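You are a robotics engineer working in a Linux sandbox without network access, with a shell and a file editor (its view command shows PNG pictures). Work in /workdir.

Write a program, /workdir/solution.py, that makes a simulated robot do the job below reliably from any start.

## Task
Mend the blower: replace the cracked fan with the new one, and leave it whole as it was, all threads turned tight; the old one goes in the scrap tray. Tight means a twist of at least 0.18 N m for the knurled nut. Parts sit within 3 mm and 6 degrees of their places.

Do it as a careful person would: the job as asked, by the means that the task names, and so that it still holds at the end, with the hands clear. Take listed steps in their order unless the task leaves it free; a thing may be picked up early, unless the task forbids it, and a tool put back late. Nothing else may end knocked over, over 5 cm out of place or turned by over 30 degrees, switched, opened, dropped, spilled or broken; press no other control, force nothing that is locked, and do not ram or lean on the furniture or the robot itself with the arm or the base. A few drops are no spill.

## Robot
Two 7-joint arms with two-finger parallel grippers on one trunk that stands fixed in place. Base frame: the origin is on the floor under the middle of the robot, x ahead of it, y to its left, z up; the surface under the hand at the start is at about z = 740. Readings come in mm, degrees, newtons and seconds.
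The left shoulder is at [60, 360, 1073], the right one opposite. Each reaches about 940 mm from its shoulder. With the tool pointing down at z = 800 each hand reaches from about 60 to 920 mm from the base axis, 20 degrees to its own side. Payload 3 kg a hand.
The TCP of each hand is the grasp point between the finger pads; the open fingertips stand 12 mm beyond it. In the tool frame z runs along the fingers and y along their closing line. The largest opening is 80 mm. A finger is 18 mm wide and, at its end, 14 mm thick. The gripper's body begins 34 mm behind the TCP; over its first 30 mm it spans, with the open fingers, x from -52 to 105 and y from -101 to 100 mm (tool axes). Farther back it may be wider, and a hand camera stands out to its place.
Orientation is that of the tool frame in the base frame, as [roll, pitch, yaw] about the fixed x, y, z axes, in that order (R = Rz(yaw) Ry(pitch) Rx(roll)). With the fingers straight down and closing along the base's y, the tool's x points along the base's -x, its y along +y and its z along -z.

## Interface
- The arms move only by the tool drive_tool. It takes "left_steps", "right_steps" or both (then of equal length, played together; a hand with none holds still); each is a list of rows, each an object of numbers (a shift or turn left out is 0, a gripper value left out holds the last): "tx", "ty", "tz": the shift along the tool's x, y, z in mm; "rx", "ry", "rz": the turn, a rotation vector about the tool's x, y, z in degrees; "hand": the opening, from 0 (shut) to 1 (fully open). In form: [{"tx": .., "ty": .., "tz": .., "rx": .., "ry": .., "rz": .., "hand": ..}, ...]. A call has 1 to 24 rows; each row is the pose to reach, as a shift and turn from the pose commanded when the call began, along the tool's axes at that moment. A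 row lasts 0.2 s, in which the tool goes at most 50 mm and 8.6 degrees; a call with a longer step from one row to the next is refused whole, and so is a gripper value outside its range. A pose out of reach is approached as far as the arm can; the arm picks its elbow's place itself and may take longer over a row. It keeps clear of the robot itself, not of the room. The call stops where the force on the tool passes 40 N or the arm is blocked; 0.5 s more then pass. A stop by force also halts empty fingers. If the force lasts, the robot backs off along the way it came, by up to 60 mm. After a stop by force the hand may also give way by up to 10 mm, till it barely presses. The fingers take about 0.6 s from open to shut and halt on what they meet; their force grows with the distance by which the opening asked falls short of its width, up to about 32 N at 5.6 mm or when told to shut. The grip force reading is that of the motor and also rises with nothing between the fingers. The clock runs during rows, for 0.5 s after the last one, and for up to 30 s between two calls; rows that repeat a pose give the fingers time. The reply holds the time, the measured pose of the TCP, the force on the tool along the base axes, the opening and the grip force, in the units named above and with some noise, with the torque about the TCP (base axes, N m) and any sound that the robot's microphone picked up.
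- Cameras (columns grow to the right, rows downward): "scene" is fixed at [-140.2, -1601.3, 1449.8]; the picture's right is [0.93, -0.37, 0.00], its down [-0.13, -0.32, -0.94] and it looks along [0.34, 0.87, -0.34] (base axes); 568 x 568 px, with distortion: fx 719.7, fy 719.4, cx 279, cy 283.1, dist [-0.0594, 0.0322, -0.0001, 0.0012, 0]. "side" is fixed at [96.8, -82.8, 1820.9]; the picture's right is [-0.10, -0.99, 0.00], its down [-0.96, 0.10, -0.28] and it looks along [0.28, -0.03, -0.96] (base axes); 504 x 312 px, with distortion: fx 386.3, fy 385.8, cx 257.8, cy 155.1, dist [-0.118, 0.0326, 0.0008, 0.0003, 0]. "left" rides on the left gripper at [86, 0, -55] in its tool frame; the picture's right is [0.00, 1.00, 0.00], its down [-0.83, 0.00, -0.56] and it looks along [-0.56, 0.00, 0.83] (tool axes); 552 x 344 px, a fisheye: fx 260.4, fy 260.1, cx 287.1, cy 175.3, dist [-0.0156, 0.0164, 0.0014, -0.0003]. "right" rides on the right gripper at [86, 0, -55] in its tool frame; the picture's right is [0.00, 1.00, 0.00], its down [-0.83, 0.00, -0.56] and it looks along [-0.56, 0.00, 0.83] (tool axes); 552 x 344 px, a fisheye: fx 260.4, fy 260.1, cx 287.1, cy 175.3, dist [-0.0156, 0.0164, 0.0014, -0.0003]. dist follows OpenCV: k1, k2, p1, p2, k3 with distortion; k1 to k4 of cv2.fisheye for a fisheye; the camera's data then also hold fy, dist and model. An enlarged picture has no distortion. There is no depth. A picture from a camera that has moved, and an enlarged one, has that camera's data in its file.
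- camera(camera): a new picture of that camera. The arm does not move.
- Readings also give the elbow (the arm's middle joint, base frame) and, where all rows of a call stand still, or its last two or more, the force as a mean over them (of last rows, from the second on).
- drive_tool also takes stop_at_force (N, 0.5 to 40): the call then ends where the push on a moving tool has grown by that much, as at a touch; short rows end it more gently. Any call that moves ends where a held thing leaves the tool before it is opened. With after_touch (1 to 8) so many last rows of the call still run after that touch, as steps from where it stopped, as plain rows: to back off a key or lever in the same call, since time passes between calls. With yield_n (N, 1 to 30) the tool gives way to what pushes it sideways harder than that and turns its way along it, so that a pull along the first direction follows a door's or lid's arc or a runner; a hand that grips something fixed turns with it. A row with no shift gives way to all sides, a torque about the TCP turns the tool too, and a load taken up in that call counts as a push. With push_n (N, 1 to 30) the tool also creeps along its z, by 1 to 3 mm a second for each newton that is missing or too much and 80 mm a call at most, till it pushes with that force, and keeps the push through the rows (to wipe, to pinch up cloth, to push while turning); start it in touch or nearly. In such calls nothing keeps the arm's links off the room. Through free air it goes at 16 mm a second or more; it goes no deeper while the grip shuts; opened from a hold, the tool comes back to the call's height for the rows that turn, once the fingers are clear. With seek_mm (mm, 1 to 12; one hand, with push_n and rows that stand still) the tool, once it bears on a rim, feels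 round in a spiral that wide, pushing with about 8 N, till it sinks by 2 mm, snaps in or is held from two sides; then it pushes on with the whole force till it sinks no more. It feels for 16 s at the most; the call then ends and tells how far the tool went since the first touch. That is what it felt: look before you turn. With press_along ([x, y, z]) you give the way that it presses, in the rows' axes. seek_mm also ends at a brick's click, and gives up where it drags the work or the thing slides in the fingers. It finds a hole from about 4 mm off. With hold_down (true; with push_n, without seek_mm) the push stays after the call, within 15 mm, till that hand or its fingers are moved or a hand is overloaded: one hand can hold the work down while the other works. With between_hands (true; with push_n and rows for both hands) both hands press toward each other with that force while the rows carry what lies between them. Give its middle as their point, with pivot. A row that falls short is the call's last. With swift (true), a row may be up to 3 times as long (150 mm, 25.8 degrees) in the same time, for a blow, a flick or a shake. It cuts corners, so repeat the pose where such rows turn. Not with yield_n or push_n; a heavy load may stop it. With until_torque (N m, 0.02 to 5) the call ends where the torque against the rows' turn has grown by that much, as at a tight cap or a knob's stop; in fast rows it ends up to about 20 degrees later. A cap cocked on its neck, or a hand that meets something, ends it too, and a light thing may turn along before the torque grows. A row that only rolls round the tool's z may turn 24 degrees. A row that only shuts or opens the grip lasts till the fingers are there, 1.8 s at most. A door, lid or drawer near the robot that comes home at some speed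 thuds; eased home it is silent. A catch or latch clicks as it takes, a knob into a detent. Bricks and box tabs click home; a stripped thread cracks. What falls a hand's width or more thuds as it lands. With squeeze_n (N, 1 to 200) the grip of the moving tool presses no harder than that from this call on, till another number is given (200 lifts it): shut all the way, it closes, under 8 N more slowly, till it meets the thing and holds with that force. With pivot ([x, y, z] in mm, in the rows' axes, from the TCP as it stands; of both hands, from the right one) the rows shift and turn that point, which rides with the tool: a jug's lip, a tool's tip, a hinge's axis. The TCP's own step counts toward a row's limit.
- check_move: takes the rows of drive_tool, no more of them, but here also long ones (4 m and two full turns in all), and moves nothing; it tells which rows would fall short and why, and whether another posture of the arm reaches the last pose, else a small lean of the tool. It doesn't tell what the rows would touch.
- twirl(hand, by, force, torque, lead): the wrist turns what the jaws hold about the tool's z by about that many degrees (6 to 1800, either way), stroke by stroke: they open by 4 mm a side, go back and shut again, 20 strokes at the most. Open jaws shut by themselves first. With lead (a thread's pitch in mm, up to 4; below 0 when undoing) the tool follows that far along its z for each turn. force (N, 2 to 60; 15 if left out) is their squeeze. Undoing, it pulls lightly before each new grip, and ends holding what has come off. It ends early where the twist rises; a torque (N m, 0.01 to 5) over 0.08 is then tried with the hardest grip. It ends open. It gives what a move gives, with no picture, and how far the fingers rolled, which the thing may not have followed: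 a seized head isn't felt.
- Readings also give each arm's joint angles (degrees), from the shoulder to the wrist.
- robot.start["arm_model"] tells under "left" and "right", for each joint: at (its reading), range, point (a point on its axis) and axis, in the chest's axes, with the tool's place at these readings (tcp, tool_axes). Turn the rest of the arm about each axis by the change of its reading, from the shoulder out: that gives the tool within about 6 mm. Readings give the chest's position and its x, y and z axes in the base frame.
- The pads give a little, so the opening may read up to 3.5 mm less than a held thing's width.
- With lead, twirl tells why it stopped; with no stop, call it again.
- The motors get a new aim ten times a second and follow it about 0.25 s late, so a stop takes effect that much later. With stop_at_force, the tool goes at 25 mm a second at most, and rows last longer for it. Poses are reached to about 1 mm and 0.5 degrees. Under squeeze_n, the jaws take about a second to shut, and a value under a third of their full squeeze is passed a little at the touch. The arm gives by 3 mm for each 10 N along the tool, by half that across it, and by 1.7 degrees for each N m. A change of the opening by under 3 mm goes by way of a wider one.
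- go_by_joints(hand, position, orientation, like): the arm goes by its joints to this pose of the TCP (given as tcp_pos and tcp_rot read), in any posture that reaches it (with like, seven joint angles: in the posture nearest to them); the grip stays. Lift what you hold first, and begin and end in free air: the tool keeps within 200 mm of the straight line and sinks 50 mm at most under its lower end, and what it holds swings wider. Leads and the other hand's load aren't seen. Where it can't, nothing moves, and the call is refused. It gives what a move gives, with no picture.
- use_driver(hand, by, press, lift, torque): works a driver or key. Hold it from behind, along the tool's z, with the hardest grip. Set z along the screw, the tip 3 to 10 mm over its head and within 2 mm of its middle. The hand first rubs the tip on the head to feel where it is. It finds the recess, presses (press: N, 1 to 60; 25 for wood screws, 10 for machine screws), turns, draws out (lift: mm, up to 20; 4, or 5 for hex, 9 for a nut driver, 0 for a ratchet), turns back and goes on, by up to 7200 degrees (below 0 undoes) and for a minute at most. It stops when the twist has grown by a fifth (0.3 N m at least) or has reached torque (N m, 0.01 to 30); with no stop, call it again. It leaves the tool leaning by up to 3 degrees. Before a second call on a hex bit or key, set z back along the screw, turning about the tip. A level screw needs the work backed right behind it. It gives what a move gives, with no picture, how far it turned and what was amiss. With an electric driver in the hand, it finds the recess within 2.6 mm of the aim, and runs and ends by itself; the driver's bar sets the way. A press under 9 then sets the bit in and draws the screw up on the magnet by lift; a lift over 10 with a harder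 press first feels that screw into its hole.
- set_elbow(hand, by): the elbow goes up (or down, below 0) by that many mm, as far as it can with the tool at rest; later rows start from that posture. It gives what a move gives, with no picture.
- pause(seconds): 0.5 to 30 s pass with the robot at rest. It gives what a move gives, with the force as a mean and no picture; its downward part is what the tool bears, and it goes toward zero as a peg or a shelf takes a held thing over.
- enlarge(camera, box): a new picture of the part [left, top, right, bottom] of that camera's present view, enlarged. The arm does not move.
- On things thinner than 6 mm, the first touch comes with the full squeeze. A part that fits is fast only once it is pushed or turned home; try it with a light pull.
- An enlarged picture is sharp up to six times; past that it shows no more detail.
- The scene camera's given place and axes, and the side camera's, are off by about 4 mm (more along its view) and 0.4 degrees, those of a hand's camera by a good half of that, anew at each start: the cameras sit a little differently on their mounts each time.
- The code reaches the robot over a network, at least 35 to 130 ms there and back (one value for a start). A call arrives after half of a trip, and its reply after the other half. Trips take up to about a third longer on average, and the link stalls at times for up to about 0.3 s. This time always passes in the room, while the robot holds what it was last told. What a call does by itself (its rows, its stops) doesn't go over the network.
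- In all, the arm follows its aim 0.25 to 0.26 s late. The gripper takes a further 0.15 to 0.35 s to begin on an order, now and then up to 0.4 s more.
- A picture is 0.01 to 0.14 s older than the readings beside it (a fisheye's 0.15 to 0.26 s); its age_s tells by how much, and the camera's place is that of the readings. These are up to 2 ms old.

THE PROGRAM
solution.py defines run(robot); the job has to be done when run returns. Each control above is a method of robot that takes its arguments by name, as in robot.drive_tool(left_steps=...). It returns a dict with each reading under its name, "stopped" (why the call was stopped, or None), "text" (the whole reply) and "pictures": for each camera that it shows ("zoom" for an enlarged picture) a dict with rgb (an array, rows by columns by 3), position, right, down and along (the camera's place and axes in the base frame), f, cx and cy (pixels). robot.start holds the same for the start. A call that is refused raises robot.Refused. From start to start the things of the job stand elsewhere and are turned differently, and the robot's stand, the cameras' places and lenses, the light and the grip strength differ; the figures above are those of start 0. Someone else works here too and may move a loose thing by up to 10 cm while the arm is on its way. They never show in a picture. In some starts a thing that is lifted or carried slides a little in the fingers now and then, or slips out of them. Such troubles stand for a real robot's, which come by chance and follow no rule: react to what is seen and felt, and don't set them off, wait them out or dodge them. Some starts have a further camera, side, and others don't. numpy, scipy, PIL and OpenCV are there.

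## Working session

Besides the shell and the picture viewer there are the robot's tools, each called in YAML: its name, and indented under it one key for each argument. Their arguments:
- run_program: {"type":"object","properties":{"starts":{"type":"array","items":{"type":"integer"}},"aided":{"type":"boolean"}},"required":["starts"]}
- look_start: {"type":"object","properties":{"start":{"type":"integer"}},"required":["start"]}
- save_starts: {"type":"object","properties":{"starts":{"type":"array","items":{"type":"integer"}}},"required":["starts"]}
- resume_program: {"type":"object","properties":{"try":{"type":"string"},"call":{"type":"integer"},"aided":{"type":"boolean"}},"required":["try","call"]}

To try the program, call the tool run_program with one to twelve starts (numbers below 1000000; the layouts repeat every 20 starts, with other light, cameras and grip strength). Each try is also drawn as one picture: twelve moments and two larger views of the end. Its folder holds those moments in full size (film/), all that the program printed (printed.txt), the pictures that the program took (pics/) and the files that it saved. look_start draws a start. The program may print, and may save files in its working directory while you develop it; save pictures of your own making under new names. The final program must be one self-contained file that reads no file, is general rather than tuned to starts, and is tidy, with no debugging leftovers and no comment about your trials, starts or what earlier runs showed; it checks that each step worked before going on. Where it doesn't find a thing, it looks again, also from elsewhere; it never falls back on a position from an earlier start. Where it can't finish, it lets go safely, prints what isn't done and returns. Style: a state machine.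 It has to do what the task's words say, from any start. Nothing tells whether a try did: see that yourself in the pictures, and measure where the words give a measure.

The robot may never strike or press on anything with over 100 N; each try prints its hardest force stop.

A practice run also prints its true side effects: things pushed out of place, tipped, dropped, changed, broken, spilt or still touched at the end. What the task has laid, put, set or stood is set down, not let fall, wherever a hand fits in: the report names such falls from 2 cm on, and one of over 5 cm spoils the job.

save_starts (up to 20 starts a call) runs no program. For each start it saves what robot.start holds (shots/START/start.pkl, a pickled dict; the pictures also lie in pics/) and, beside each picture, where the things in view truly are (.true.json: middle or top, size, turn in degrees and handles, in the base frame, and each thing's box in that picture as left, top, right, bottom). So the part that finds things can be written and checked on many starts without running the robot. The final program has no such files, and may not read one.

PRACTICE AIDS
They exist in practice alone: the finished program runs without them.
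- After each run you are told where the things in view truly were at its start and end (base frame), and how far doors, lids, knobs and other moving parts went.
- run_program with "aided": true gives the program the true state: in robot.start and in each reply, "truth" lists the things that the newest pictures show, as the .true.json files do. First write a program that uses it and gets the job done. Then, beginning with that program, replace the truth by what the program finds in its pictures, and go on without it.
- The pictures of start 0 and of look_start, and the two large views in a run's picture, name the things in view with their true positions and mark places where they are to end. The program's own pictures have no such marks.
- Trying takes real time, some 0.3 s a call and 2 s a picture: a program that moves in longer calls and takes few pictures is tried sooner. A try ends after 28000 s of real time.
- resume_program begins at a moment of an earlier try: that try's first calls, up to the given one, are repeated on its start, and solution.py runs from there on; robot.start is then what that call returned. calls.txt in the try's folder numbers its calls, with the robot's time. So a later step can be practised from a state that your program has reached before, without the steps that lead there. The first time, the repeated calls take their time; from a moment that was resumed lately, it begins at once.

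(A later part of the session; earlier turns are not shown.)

View /workdir/pics/all_side.png

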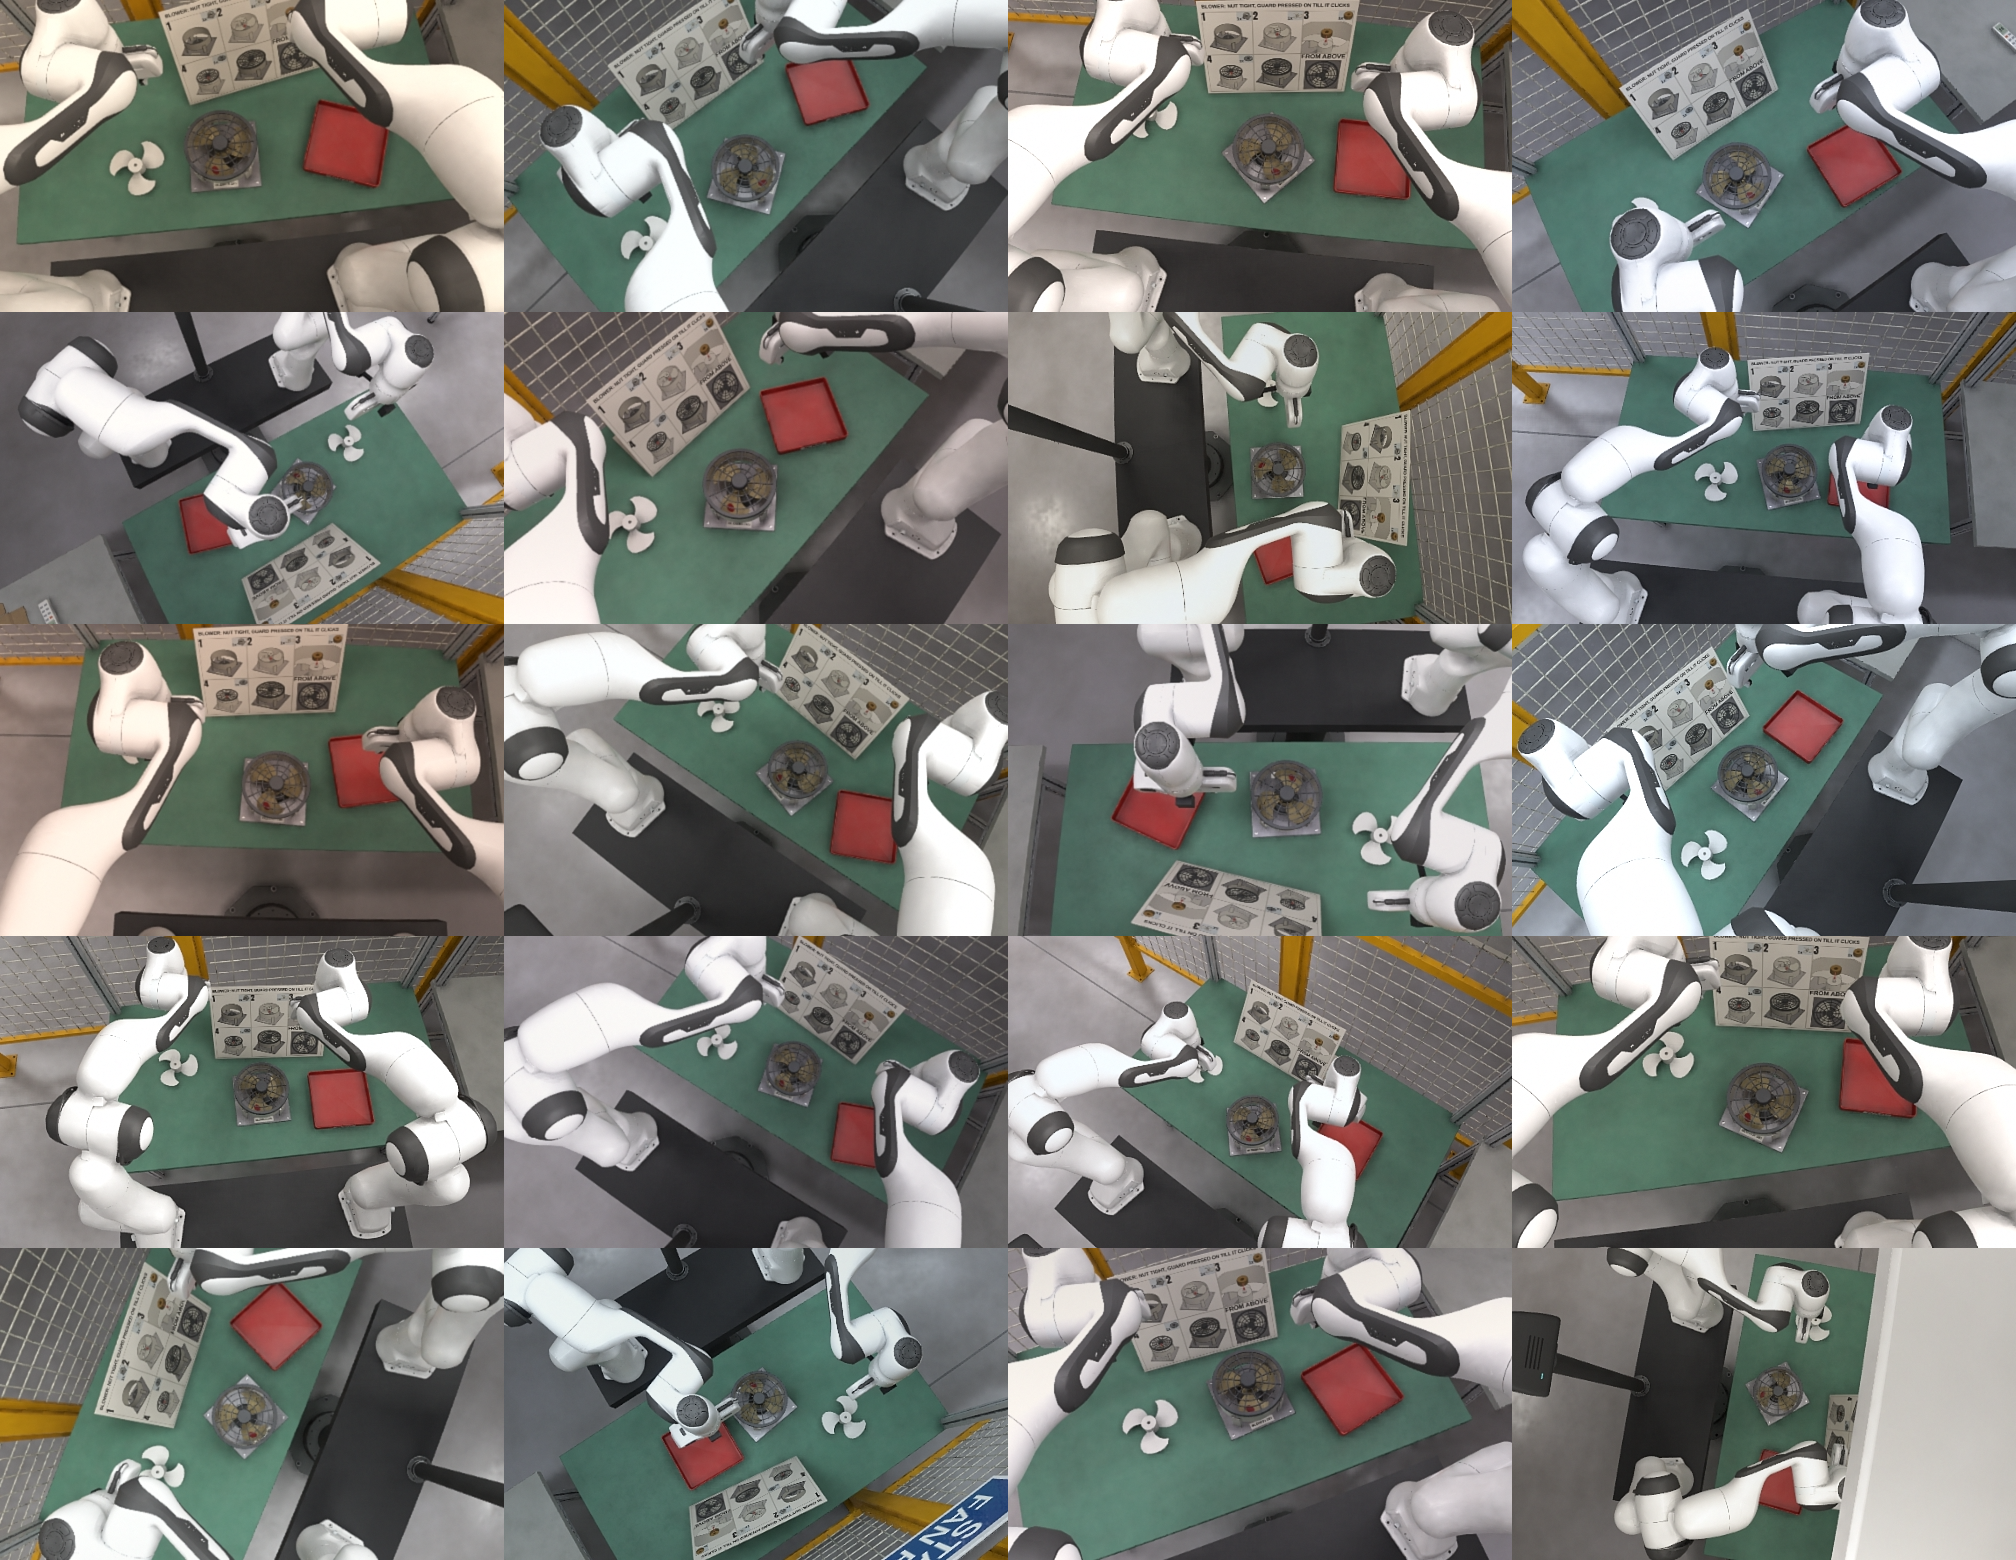

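View /workdir/pics/all_scene.png

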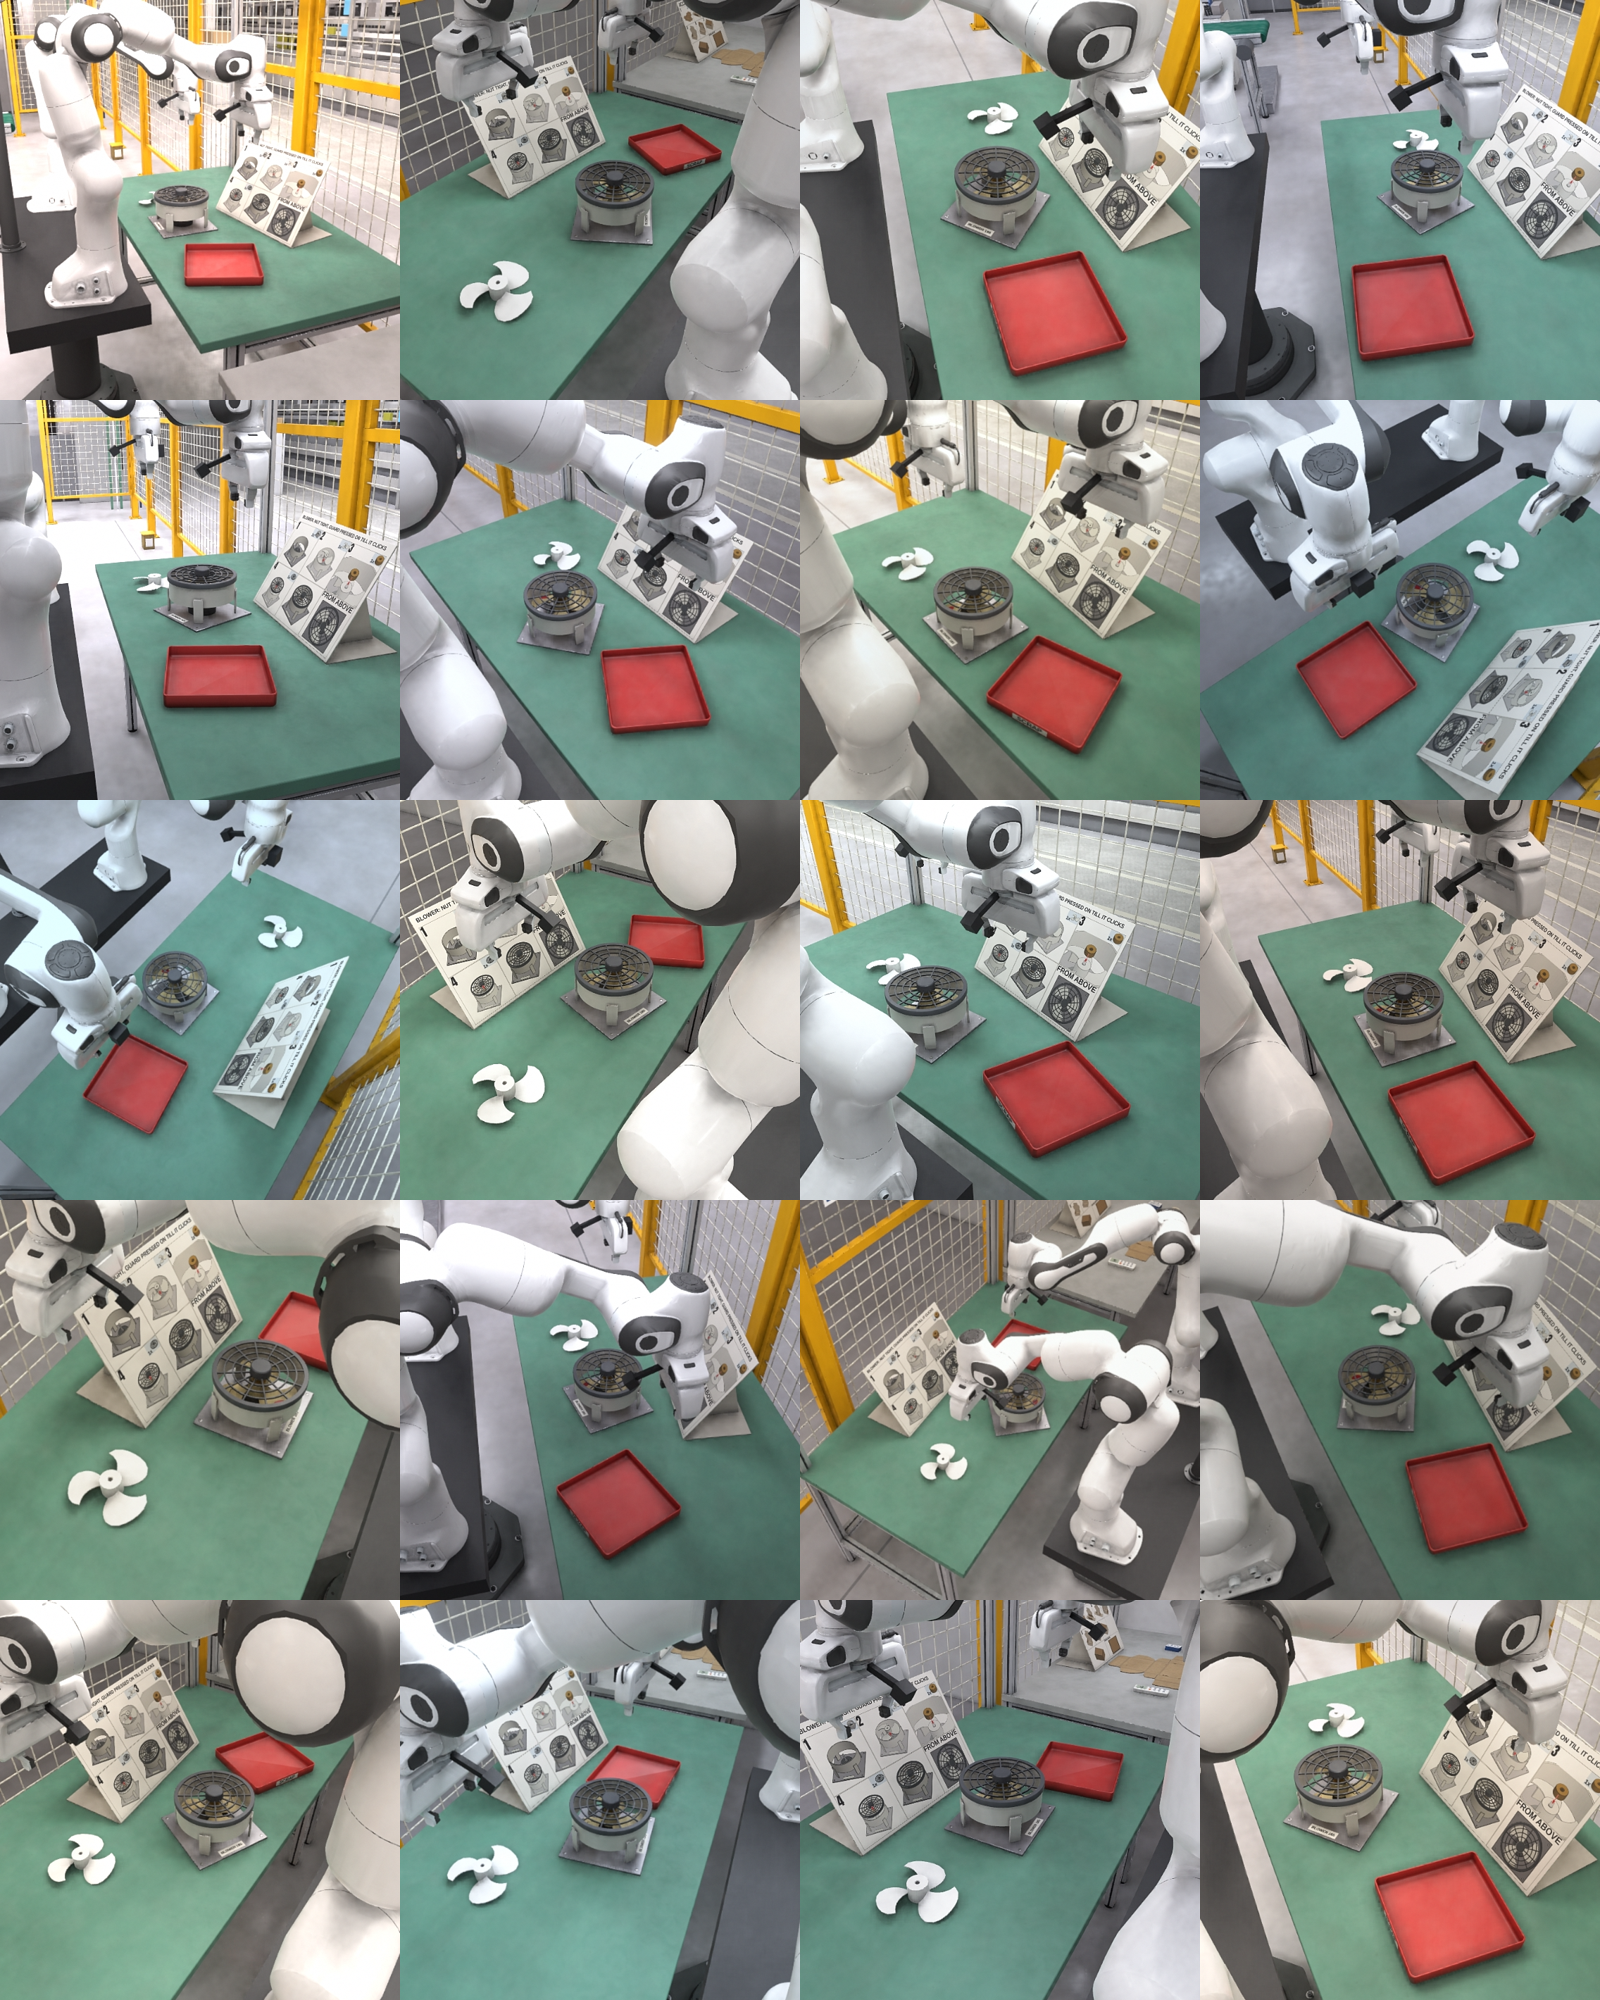

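```bash
mkdir -p /workdir/dev; cd /workdir; cat > dev/lib.py <<'EOF'
import math, pickle
import numpy as np, cv2
from PIL import Image
from scipy.spatial.transform import Rotation as Rot

def rpy(v): return Rot.from_euler('xyz', v, degrees=True).as_matrix()
def Rz(a): return Rot.from_euler('z', a, degrees=True).as_matrix()
def Ry(a): return Rot.from_euler('y', a, degrees=True).as_matrix()
def Rx(a): return Rot.from_euler('x', a, degrees=True).as_matrix()
DOWN = np.diag([-1.0, 1.0, -1.0])
def down(yaw=0.0, pitch=0.0): return Rz(yaw) @ DOWN @ Ry(pitch)
CAM = np.array([86.0, 0, -55.0])

class Bot:
    def __init__(s, robot):
        s.r = robot; s.last = robot.start; s.n = 0
    def pose(s, h):
        return np.array(s.last[h+'_tcp_pos'], float), rpy(s.last[h+'_tcp_rot'])
    def call(s, name, **kw):
        out = getattr(s.r, name)(**kw)
        if 'left_tcp_pos' in out: s.last = out
        return out
    def show(s, h, tag=''):
        o = s.last
        print(tag, 't', o['clock'], o[h+'_tcp_pos'], o[h+'_tcp_rot'], 'F', o[h+'_contact_force'], 'T', o[h+'_ft_torque'], 'w', o[h+'_gripper_width'], o[h+'_gripper_force'], 'stop', o['stopped'], [ (k,o[k]) for k in o if 'sound' in k or 'heard' in k], 'J', o[h+'_joint angles'])
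    def move(s, h, p=None, R=None, hand=None, step=40.0, turn=8.0, hold=0, **kw):
        p0, R0 = s.pose(h)
        p = p0 if p is None else np.array(p, float)
        R = R0 if R is None else R
        d = R0.T @ (p - p0); w = Rot.from_matrix(R0.T @ R).as_rotvec(degrees=True)
        n = max(1, math.ceil(np.linalg.norm(d)/step), math.ceil(np.linalg.norm(w)/turn))
        if n + hold > 24:
            f = 20/n
            s.move(h, p0+f*(p-p0), R0 @ Rot.from_rotvec(w*f, degrees=True).as_matrix(), hand, step*1.001, turn*1.001, **kw)
            if s.last['stopped']: return s.last
            return s.move(h, p, R, hand, step, turn, hold, **kw)
        rows = []
        for i in list(range(1, n+1)) + [n]*hold:
            r = dict(zip(('tx','ty','tz','rx','ry','rz'), [float(x) for x in np.r_[d, w]*i/n]))
            if hand is not None: r['hand'] = hand
            rows.append(r)
        return s.call('drive_tool', **{h+'_steps': rows}, **kw)
    def grip(s, h, v, **kw):
        return s.call('drive_tool', **{h+'_steps': [{'hand': v}]}, **kw)
    def pic(s, cam, name, box=None):
        if box is None: p = s.r.camera(camera=cam)['pictures'][cam]
        else: p = s.r.enlarge(camera=cam, box=[int(b) for b in box])['pictures']['zoom']
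        Image.fromarray(p['rgb']).save(name+'.png'); pickle.dump(p, open(name+'.pkl','wb'))
        return p
    def look_at(s, h, target, dist, yaw=0.0, elev=90.0):
        R = down(yaw, 34.2 - (90 - elev))
        a = R @ np.array([-0.5621, 0, 0.8271])
        return s.move(h, np.array(target) - a*dist - R @ CAM, R)

def project(pic, P):
    P = np.atleast_2d(P) - pic['position']
    x, y, z = P @ pic['right'], P @ pic['down'], P @ pic['along']
    d = pic.get('dist'); m = pic.get('model')
    if m == 'fisheye':
        r = np.hypot(x, y) + 1e-9; t = np.arctan2(r, z); t2 = t*t
        k = t*(1 + t2*(d[0] + t2*(d[1] + t2*(d[2] + t2*d[3]))))/r
        u, v = x*k, y*k
    else:
        u, v = x/z, y/z
        if d is not None:
            r2 = u*u+v*v; k = 1 + r2*(d[0] + r2*(d[1] + r2*d[4]))
            u, v = u*k + 2*d[2]*u*v + d[3]*(r2+2*u*u), v*k + d[2]*(r2+2*v*v) + 2*d[3]*u*v
    return np.stack([u*pic['f'] + pic['cx'], v*pic.get('fy', pic['f']) + pic['cy']], -1)

def box_at(pic, P, half):
    u, v = project(pic, P)[0]
    return [u-half, v-half, u+half, v+half]

def truth(o):
    t = o['truth']
    if isinstance(t, dict): t = t.get('things', t)
    return {x['name']: x for x in t}
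EOF
cat > dev/e1.py <<'EOF'
def run(robot):
    b = Bot(robot)
    print(robot.start['truth'])
    print([m for m in dir(robot) if not m.startswith('_')])
    H = np.array([418., -18, 858]); F = np.array([408., 233, 770])
    b.move('right', [450, -400, 1100]); print(b.last['text']); print(list(b.last), list(b.last['pictures']))
    b.move('left', [480, -90, 1080], down(0, -10)); b.show('left')
    p = b.pic('left', 'leaf')
    z = b.pic('left', 'leafz', box_at(p, [700, -114, 873], 140))
    print({k: v for k, v in z.items() if k != 'rgb'}, z['rgb'].shape)
    b.look_at('left', H, 220, 0, 90); b.show('left')
    p = b.pic('left', 'top')
    b.pic('left', 'topz', box_at(p, H, 130))
    b.pic('left', 'topzz', box_at(p, H, 45))
    b.look_at('left', H, 260, -60, 40); b.show('left')
    p = b.pic('left', 'obl')
    b.pic('left', 'oblz', box_at(p, H-[0,0,30], 130))
    b.pic('left', 'oblzz', box_at(p, H, 45))
    b.look_at('left', F, 220, 0, 90); b.show('left')
    p = b.pic('left', 'fan')
    b.pic('left', 'fanz', box_at(p, F, 120))
    b.pic('left', 'fanzz', box_at(p, F, 40))
    b.look_at('left', F, 200, 0, 55); b.show('left')
    p = b.pic('left', 'fano')
    b.pic('left', 'fanoz', box_at(p, F, 120))
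EOF
cat dev/lib.py dev/e1.py > solution.py
```

```text
(no output)
```

run_program:
  starts: [0]
  aided: true

```text
start 0: the program crashed; ended at 4 s after 4 calls; force stops 0; side effects: none; picture: runs/002_start0/film.png
truly, at the start (base frame, mm): fan housing middle [418.0, -18.0, 796.0], turned -91.0 degrees; fan middle [405.0, 229.0, 758.0], turned -69.0 degrees; knurled nut middle [418.0, -18.0, 839.0], turned -91.0 degrees; fan guard middle [418.0, -18.0, 858.0], turned -91.0 degrees; cracked fan middle [413.0, -20.0, 814.0], turned -91.0 degrees; scrap top [415.0, -377.0, 744.0], turned -110.0 degrees; leaflet middle [725.0, -114.0, 873.0], turned -78.0 degrees; scrap tray middle [415.0, -377.0, 755.0], turned -110.0 degrees
truly, at the end (base frame, mm): fan housing middle [418.0, -18.0, 796.0], turned -91.0 degrees; fan middle [405.0, 229.0, 758.0], turned -69.0 degrees; knurled nut middle [418.0, -18.0, 839.0], turned -91.0 degrees; fan guard middle [418.0, -18.0, 858.0], turned -91.0 degrees; cracked fan middle [413.0, -20.0, 814.0], turned -91.0 degrees; scrap top [415.0, -377.0, 744.0], turned -110.0 degrees; leaflet middle [725.0, -114.0, 873.0], turned -78.0 degrees; scrap tray middle [415.0, -377.0, 755.0], turned -110.0 degrees
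4.0], 'yaw': -110.0}, {'name': 'leaflet', 'centre': [725.0, -114.0, 873.0], 'size': [420.0, 193.0, 265.0], 'yaw': -78.0, 'tilt': 0, 'foot_top_z': [740.0, 1005.0]}, {'name': 'scrap tray', 'centre': [415.0, -377.0, 755.0], 'size': [220.0, 220.0, 30.0], 'yaw': -110.0, 'tilt': 0, 'foot_top_z': [740.0, 770.0]}]
['Refused', 'start']
clock: 1.4
left_tcp_pos: [506.4, 169.7, 1078.9]
left_tcp_rot: [-180.0, 0.0, -180.0]
left_contact_force: [0.0, -0.2, 0.3]
left_ft_torque: [0.05, 0.05, -0.02]
left_gripper_width: 80.0
left_gripper_force: 0.1
left_joint angles: [17.3, -11.0, 5.5, 129.8, 1.2, 61.2, 22.2]
left_elbow: [77.5, 346.8, 1399.4]
right_tcp_pos: [447.3, -398.3, 1100.4]
right_tcp_rot: [179.9, 0.1, -179.9]
right_contact_force: [0.8, -0.3, 0.8]
right_ft_torque: [-0.02, 0.04, -0.03]
right_gripper_width: 80.0
right_gripper_force: 0.0
right_joint angles: [-1.2, -29.5, -4.0, 143.5, -2.0, 65.8, -4.0]
right_elbow: [-22.2, -365.5, 1392.4]
right joints allow a turn about the tool's z of: [180.0, -260.0]
chest position: [0.1, 0.2, 1073.0]
chest axes: [[1.0, 0.0, -0.0001], [0.0, 1.0, -0.0001], [0.0001, 0.0001, 1.0]]
['stopped', 'text', 'clock', 'left_tcp_pos', 'left_tcp_rot', 'left_contact_force', 'left_ft_torque', 'left_gripper_width', 'left_gripper_force', 'left_joint angles', 'left_elbow', 'right_tcp_pos', 'right_tcp_rot', 'right_contact_force', 'right_ft_torque', 'right_gripper_width', 'right_gripper_force', 'right_joint angles', 'right_elbow', "right joints allow a turn about the tool's z of", 'chest position', 'chest axes', 'truth', 'pictures'] []
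 t 3.4 [480.3, -87.3, 1079.4] [179.8, 9.8, -179.9] F [1.4, 0.0, 0.6] T [-0.07, 0.01, -0.02] w 80.0 0.1 stop None [] J [29.1, 8.2, 20.5, 109.2, -12.4, 57.4, 55.5]
Traceback (most recent call last):
  File "solution.py", line 86, in run
    z = b.pic('left', 'leafz', box_at(p, [700, -114, 873], 140))
  File "solution.py", line 47, in pic
    else: p = s.r.enlarge(camera=cam, box=[int(b) for b in box])['pictures']['zoom']
              ~~~~~~~~~~~^^^^^^^^^^^^^^^^^^^^^^^^^^^^^^^^^^^^^^^
Refused: 350 is not a number from 0 to 344
```

```bash
cd /workdir; python3 - <<'EOF'
s=open('dev/lib.py').read()
s=s.replace("return [u-half, v-half, u+half, v+half]","h, w = pic['rgb'].shape[:2]\n    return [max(0,u-half), max(0,v-half), min(w,u+half), min(h,v+half)]")
open('dev/lib.py','w').write(s)
s=open('dev/e1.py').read()
s=s.replace("    print(robot.start['truth'])\n","").replace("print(b.last['text']); print(list(b.last), list(b.last['pictures']))","")
open('dev/e1.py','w').write(s)
EOF
cat dev/lib.py dev/e1.py > solution.py; ls runs/*
```

```text
calls.txt
film
film.png
leaf.pkl
leaf.png
pics
printed.txt
solution.py
```

run_program:
  starts: [0]
  aided: true

```text
start 0: the program ran to its end; ended at 14 s after 19 calls; force stops 0; side effects: none; picture: runs/003_start0/film.png
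truly, at the start (base frame, mm): fan housing middle [418.0, -18.0, 796.0], turned -91.0 degrees; fan middle [405.0, 229.0, 758.0], turned -69.0 degrees; knurled nut middle [418.0, -18.0, 839.0], turned -91.0 degrees; fan guard middle [418.0, -18.0, 858.0], turned -91.0 degrees; cracked fan middle [413.0, -20.0, 814.0], turned -91.0 degrees; scrap top [415.0, -377.0, 744.0], turned -110.0 degrees; leaflet middle [725.0, -114.0, 873.0], turned -78.0 degrees; scrap tray middle [415.0, -377.0, 755.0], turned -110.0 degrees
truly, at the end (base frame, mm): fan housing middle [418.0, -18.0, 796.0], turned -91.0 degrees; fan middle [405.0, 229.0, 758.0], turned -69.0 degrees; knurled nut middle [418.0, -18.0, 839.0], turned -91.0 degrees; fan guard middle [418.0, -18.0, 858.0], turned -91.0 degrees; cracked fan middle [413.0, -20.0, 814.0], turned -91.0 degrees; scrap top [415.0, -377.0, 744.0], turned -110.0 degrees; scrap tray middle [415.0, -377.0, 755.0], turned -110.0 degrees
['Refused', 'start']
 t 3.4 [479.9, -87.8, 1080.5] [-180.0, 9.9, -179.8] F [1.1, -0.1, 0.8] T [-0.05, 0.0, -0.02] w 80.0 0.1 stop None [] J [29.0, 8.1, 20.6, 109.2, -12.3, 57.3, 55.5]
{'position': array([ 386.9,  -88.3, 1119. ]), 'right': array([-0.0016,  1.    , -0.0026]), 'down': array([0.7181, 0.0029, 0.696 ]), 'along': array([ 6.960e-01, -7.000e-04, -7.181e-01]), 'f': 381.5, 'cx': 318.7, 'cy': 199.3, 'age_s': 0.199} (552, 552, 3)
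 t 5.5 [456.3, -20.4, 985.8] [179.9, -34.0, 179.8] F [-0.2, -0.7, 0.0] T [0.01, -0.05, 0.02] w 80.0 0.0 stop None [] J [19.2, 22.7, 20.0, 101.2, 13.2, 84.5, 34.9]
 t 8.7 [369.0, 70.2, 993.9] [180.0, 16.0, 120.0] F [0.1, -0.1, 0.1] T [0.03, 0.05, 0.03] w 80.0 0.1 stop None [] J [26.3, -21.6, 17.9, 157.6, 22.7, 29.4, -34.6]
 t 11.9 [446.9, 234.3, 897.6] [179.7, -34.3, -179.7] F [-0.2, -1.2, 0.6] T [-0.01, -0.03, 0.0] w 80.0 0.1 stop None [] J [5.0, 11.4, 9.6, 130.3, 6.7, 72.0, 11.2]
 t 14.2 [382.0, 233.2, 877.9] [-179.8, 0.6, -179.9] F [-0.1, 0.4, 0.6] T [-0.02, 0.03, 0.03] w 80.0 0.1 stop None [] J [8.9, -11.2, 14.4, 166.3, 6.6, 24.0, 17.1]
```

```bash
cd /workdir; cat > dev/mont.py <<'EOF'
import sys
from PIL import Image, ImageDraw
out, cols = sys.argv[1], int(sys.argv[2])
ims = [Image.open(f).convert('RGB') for f in sys.argv[3:]]
w = max(i.width for i in ims); h = max(i.height for i in ims)
W = Image.new('RGB', (w*cols, h*((len(ims)+cols-1)//cols)))
d = ImageDraw.Draw(W)
for k, (i, f) in enumerate(zip(ims, sys.argv[3:])):
    W.paste(i, ((k%cols)*w, (k//cols)*h)); d.text(((k%cols)*w+3, (k//cols)*h+3), f[-40:], fill=(255,255,0))
W.save(out)
EOF
cd runs/003_start0; ls . pics; python3 ../../dev/mont.py /workdir/pics/m.png 3 topz.png topzz.png oblz.png oblzz.png fanz.png fanzz.png fanoz.png top.png leaf.png; python3 -c "
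from PIL import Image
Image.open('leafz.png').rotate(180).resize((1104,1104),Image.LANCZOS).save('/workdir/pics/leaf.png')"
```

```text
.:
calls.txt
fan.pkl
fan.png
fano.pkl
fano.png
fanoz.pkl
fanoz.png
fanz.pkl
fanz.png
fanzz.pkl
fanzz.png
film
film.png
leaf.pkl
leaf.png
leafz.pkl
leafz.png
obl.pkl
obl.png
oblz.pkl
oblz.png
oblzz.pkl
oblzz.png
pics
printed.txt
solution.py
top.pkl
top.png
topz.pkl
topz.png
topzz.pkl
topzz.png

pics:
000_left.json
000_left.png
000_right.json
000_right.png
000_scene.json
000_scene.png
000_side.json
000_side.png
003_left.json
003_left.png
004_zoom.json
004_zoom.png
007_left.json
007_left.png
008_zoom.json
008_zoom.png
009_zoom.json
009_zoom.png
011_left.json
011_left.png
012_zoom.json
012_zoom.png
013_zoom.json
013_zoom.png
016_left.json
016_left.png
017_zoom.json
017_zoom.png
018_zoom.json
018_zoom.png
020_left.json
020_left.png
021_zoom.json
021_zoom.png
```

View /workdir/pics/m.png

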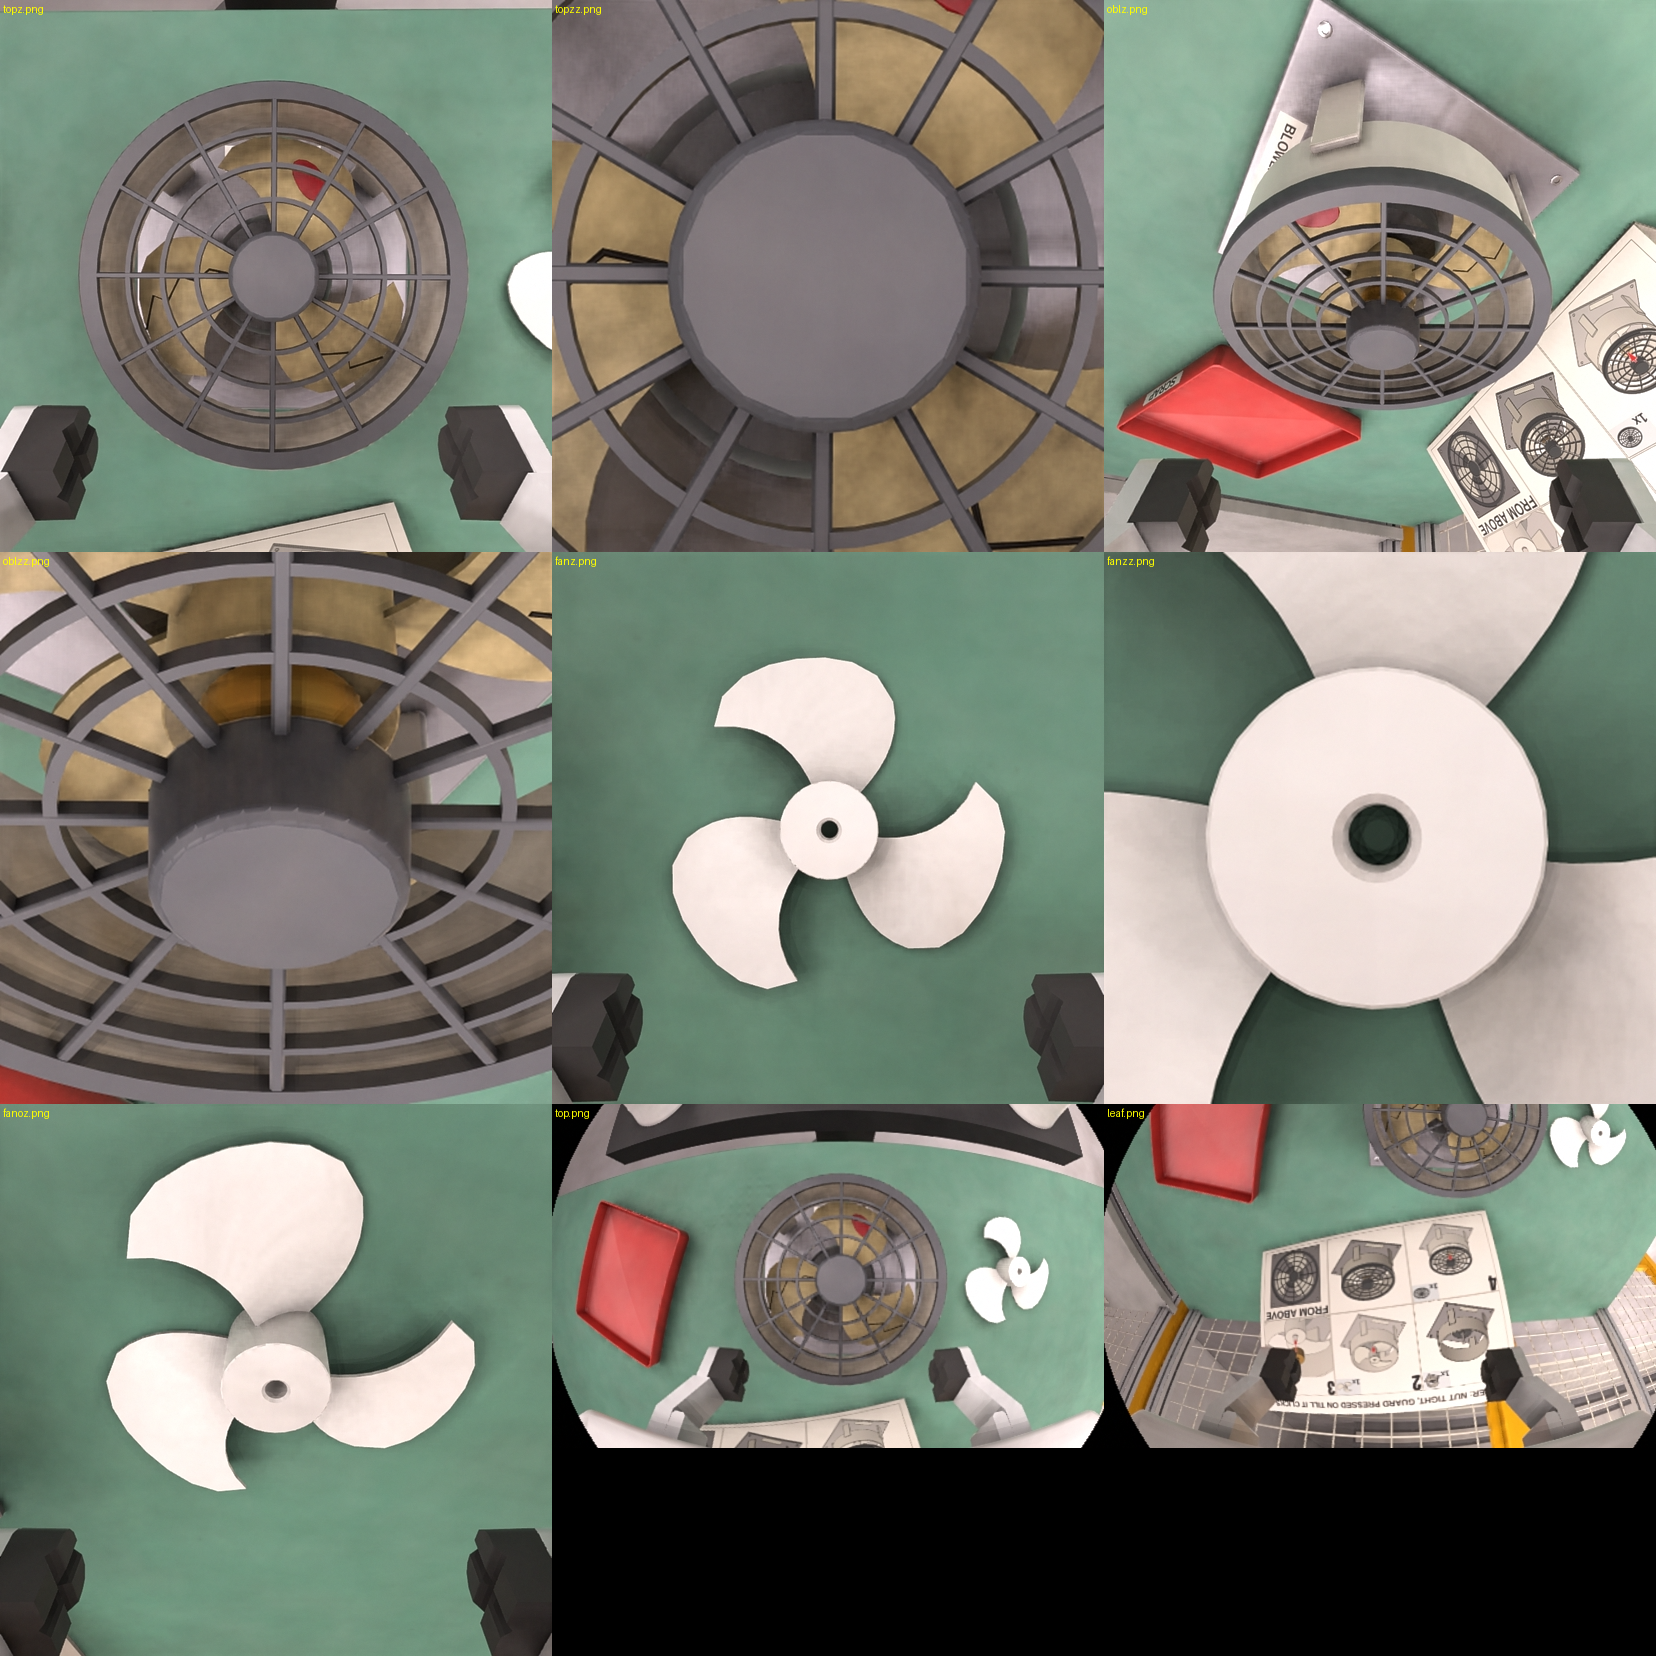

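View /workdir/pics/leaf.png

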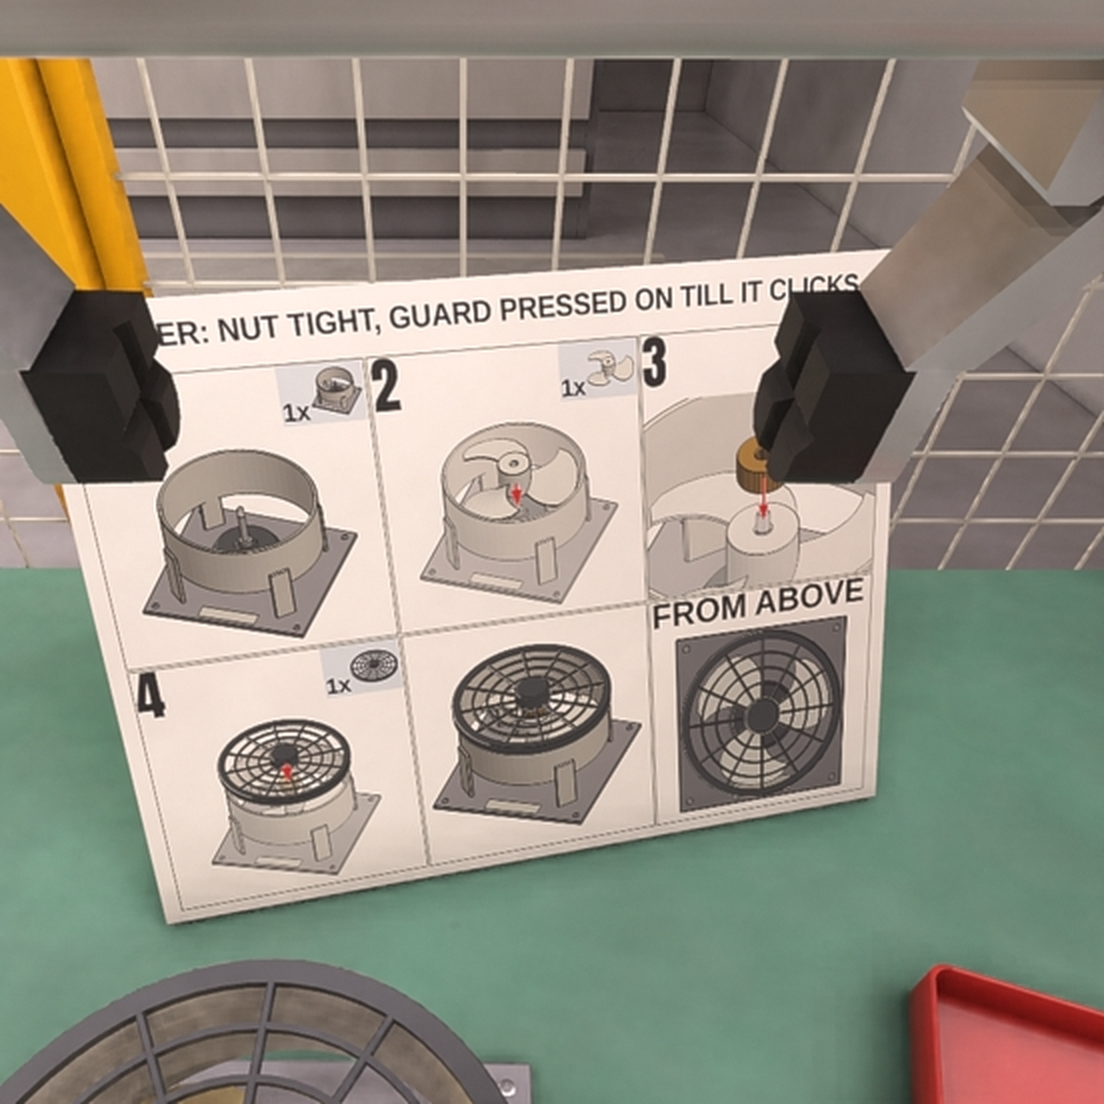

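```bash
cd /workdir; cat > dev/e2.py <<'EOF'
def run(robot):
    b = Bot(robot)
    H = np.array([418., -18, 0])
    Z = np.array([0,0,1.])
    b.move('left', [450, 400, 1100]); b.show('left', 'park')
    b.call('pause', seconds=1); b.show('left', 'pause')
    b.call('pause', seconds=1); b.show('left', 'pause')
    b.grip('left', 1); b.show('left', 'zero row')
    h = 'right'
    b.move(h, H+Z*950, down(0)); b.show(h, 'above')
    b.call('pause', seconds=1); b.show(h, 'pause')
    b.grip(h, 1); b.show(h, 'zero row')
    for i in range(3):
        b.move(h, H+Z*950, down(0)); b.show(h, 'again')
    b.move(h, H+Z*900, down(0), hand=0.0, step=20); b.show(h, 'shut')
    b.move(h, H+Z*870, down(0), step=2, stop_at_force=3); b.show(h, 'touch'); print(b.last['text'])
    b.move(h, H+Z*900, down(0)); b.show(h, 'up')
    b.grip(h, 0.75)
    b.move(h, H+Z*850, down(0), step=3, stop_at_force=3); b.show(h, 'touch spokes')
    p, R = b.pose(h)
    b.move(h, p+Z*2, R); b.show(h, 'up2')
    b.grip(h, 0); b.show(h, 'grip')
    p = b.pic(h, 'grip')
    for i in range(10):
        o = b.call('drive_tool', right_steps=[{'tz': -1.0}, {'tz': -2.0}, {'tz': -2.0}, {'tz': -2.0}]); b.show(h, 'pull')
        if 'sound' in o['text'] or 'hear' in o['text']: print(o['text'])
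    b.move(h, H+Z*960, down(0)); b.show(h, 'lifted')
    p = b.pic(h, 'held')
    b.pic('scene', 'scene')
    print(b.last['truth'])
EOF
cat dev/lib.py dev/e2.py > solution.py
```

```text
(no output)
```

run_program:
  starts: [0]
  aided: true

```text
start 0: the program ran to its end; ended at 39 s after 31 calls; force stops 0; side effects: fu guard is still touched; picture: runs/004_start0/film.png
truly, at the start (base frame, mm): fan housing middle [418.0, -18.0, 796.0], turned -91.0 degrees; fan middle [405.0, 229.0, 758.0], turned -69.0 degrees; knurled nut middle [418.0, -18.0, 839.0], turned -91.0 degrees; fan guard middle [418.0, -18.0, 858.0], turned -91.0 degrees; cracked fan middle [413.0, -20.0, 814.0], turned -91.0 degrees; scrap top [415.0, -377.0, 744.0], turned -110.0 degrees; leaflet middle [725.0, -114.0, 873.0], turned -78.0 degrees; scrap tray middle [415.0, -377.0, 755.0], turned -110.0 degrees
truly, at the end (base frame, mm): fan housing middle [418.0, -18.0, 796.0], turned -91.0 degrees; fan middle [405.0, 229.0, 758.0], turned -69.0 degrees; knurled nut middle [418.0, -18.0, 839.0], turned -91.0 degrees; fan guard middle [416.0, -17.0, 947.0], turned -91.0 degrees; cracked fan middle [413.0, -20.0, 814.0], turned -91.0 degrees; scrap top [415.0, -377.0, 744.0], turned -110.0 degrees; leaflet middle [725.0, -114.0, 873.0], turned -78.0 degrees; scrap tray middle [415.0, -377.0, 755.0], turned -110.0 degrees
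9.7]
pull t 29.9 [417.2, -18.9, 879.5] [179.9, 0.1, -180.0] F [0.3, 0.1, -1.4] T [-0.01, -0.01, 0.01] w 42.0 31.7 stop None [] J [19.4, 10.6, 23.5, 138.7, -8.0, 31.7, 49.3]
pull t 31.2 [417.4, -19.1, 881.6] [179.9, 0.1, -180.0] F [0.3, 0.5, 0.1] T [-0.02, -0.03, 0.01] w 42.0 32.0 stop None [] J [19.3, 10.3, 23.6, 138.7, -7.7, 31.9, 49.1]
pull t 32.5 [417.2, -19.0, 883.8] [179.9, 0.1, -180.0] F [-0.3, 0.3, -0.9] T [-0.02, 0.0, 0.01] w 42.0 31.7 stop None [] J [19.3, 10.0, 23.7, 138.7, -7.4, 32.2, 49.0]
pull t 33.9 [417.0, -17.9, 885.1] [179.9, 0.1, -180.0] F [-0.8, 0.3, -0.4] T [-0.02, -0.03, -0.02] w 42.0 32.4 stop None [] J [19.4, 9.9, 23.8, 138.6, -7.3, 32.4, 49.0]
pull t 35.2 [417.0, -17.8, 887.3] [179.9, 0.1, -180.0] F [0.0, -0.7, -0.3] T [-0.03, -0.01, -0.01] w 42.0 31.8 stop None [] J [19.3, 9.6, 23.9, 138.6, -7.1, 32.7, 48.8]
pull t 36.6 [416.8, -17.8, 889.2] [179.9, 0.1, -180.0] F [-0.9, 0.0, -1.2] T [-0.02, 0.01, 0.0] w 42.0 31.7 stop None [] J [19.2, 9.3, 24.0, 138.6, -6.8, 33.0, 48.6]
pull t 37.9 [418.0, -18.2, 890.5] [179.9, 0.1, -180.0] F [-0.5, -0.3, -0.1] T [-0.01, -0.01, 0.01] w 42.0 32.2 stop None [] J [19.2, 9.1, 24.0, 138.5, -6.6, 33.2, 48.4]
lifted t 38.9 [415.8, -17.0, 959.8] [179.9, 0.0, -180.0] F [0.5, -0.2, -0.7] T [-0.02, 0.0, 0.01] w 42.0 31.9 stop None [] J [18.5, -0.1, 25.4, 136.7, 0.1, 43.3, 43.8]
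[{'name': 'fan housing', 'centre': [418.0, -18.0, 796.0], 'size': [200.0, 200.0, 112.0], 'yaw': -91.0, 'tilt': 0, 'foot_top_z': [740.0, 852.0]}, {'name': 'fan', 'centre': [405.0, 229.0, 758.0], 'size': [158.0, 154.0, 36.0], 'yaw': -69.0, 'tilt': 0, 'foot_top_z': [740.0, 776.0], 'handles': [[408.0, 233.0, 769.0]]}, {'name': 'knurled nut', 'centre': [418.0, -18.0, 839.0], 'size': [30.0, 29.0, 14.0], 'yaw': -91.0, 'tilt': 0, 'foot_top_z': [832.0, 846.0]}, {'name': 'fan guard', 'centre': [416.0, -17.0, 947.0], 'size': [194.0, 194.0, 29.0], 'yaw': -91.0, 'tilt': 0, 'foot_top_z': [932.0, 961.0]}, {'name': 'cracked fan', 'centre': [413.0, -20.0, 814.0], 'size': [158.0, 154.0, 36.0], 'yaw': -91.0, 'tilt': 0, 'foot_top_z': [796.0, 832.0], 'handles': [[418.0, -18.0, 825.0]]}, {'name': 'scrap', 'top': [415.0, -377.0, 744.0], 'size': [214.0, 214.0], 'yaw': -110.0}, {'name': 'leaflet', 'centre': [725.0, -114.0, 873.0], 'size': [420.0, 193.0, 265.0], 'yaw': -78.0, 'tilt': 0, 'foot_top_z': [740.0, 1005.0]}, {'name': 'scrap tray', 'centre': [415.0, -377.0, 755.0], 'size': [220.0, 220.0, 30.0], 'yaw': -110.0, 'tilt': 0, 'foot_top_z': [740.0, 770.0]}]
```

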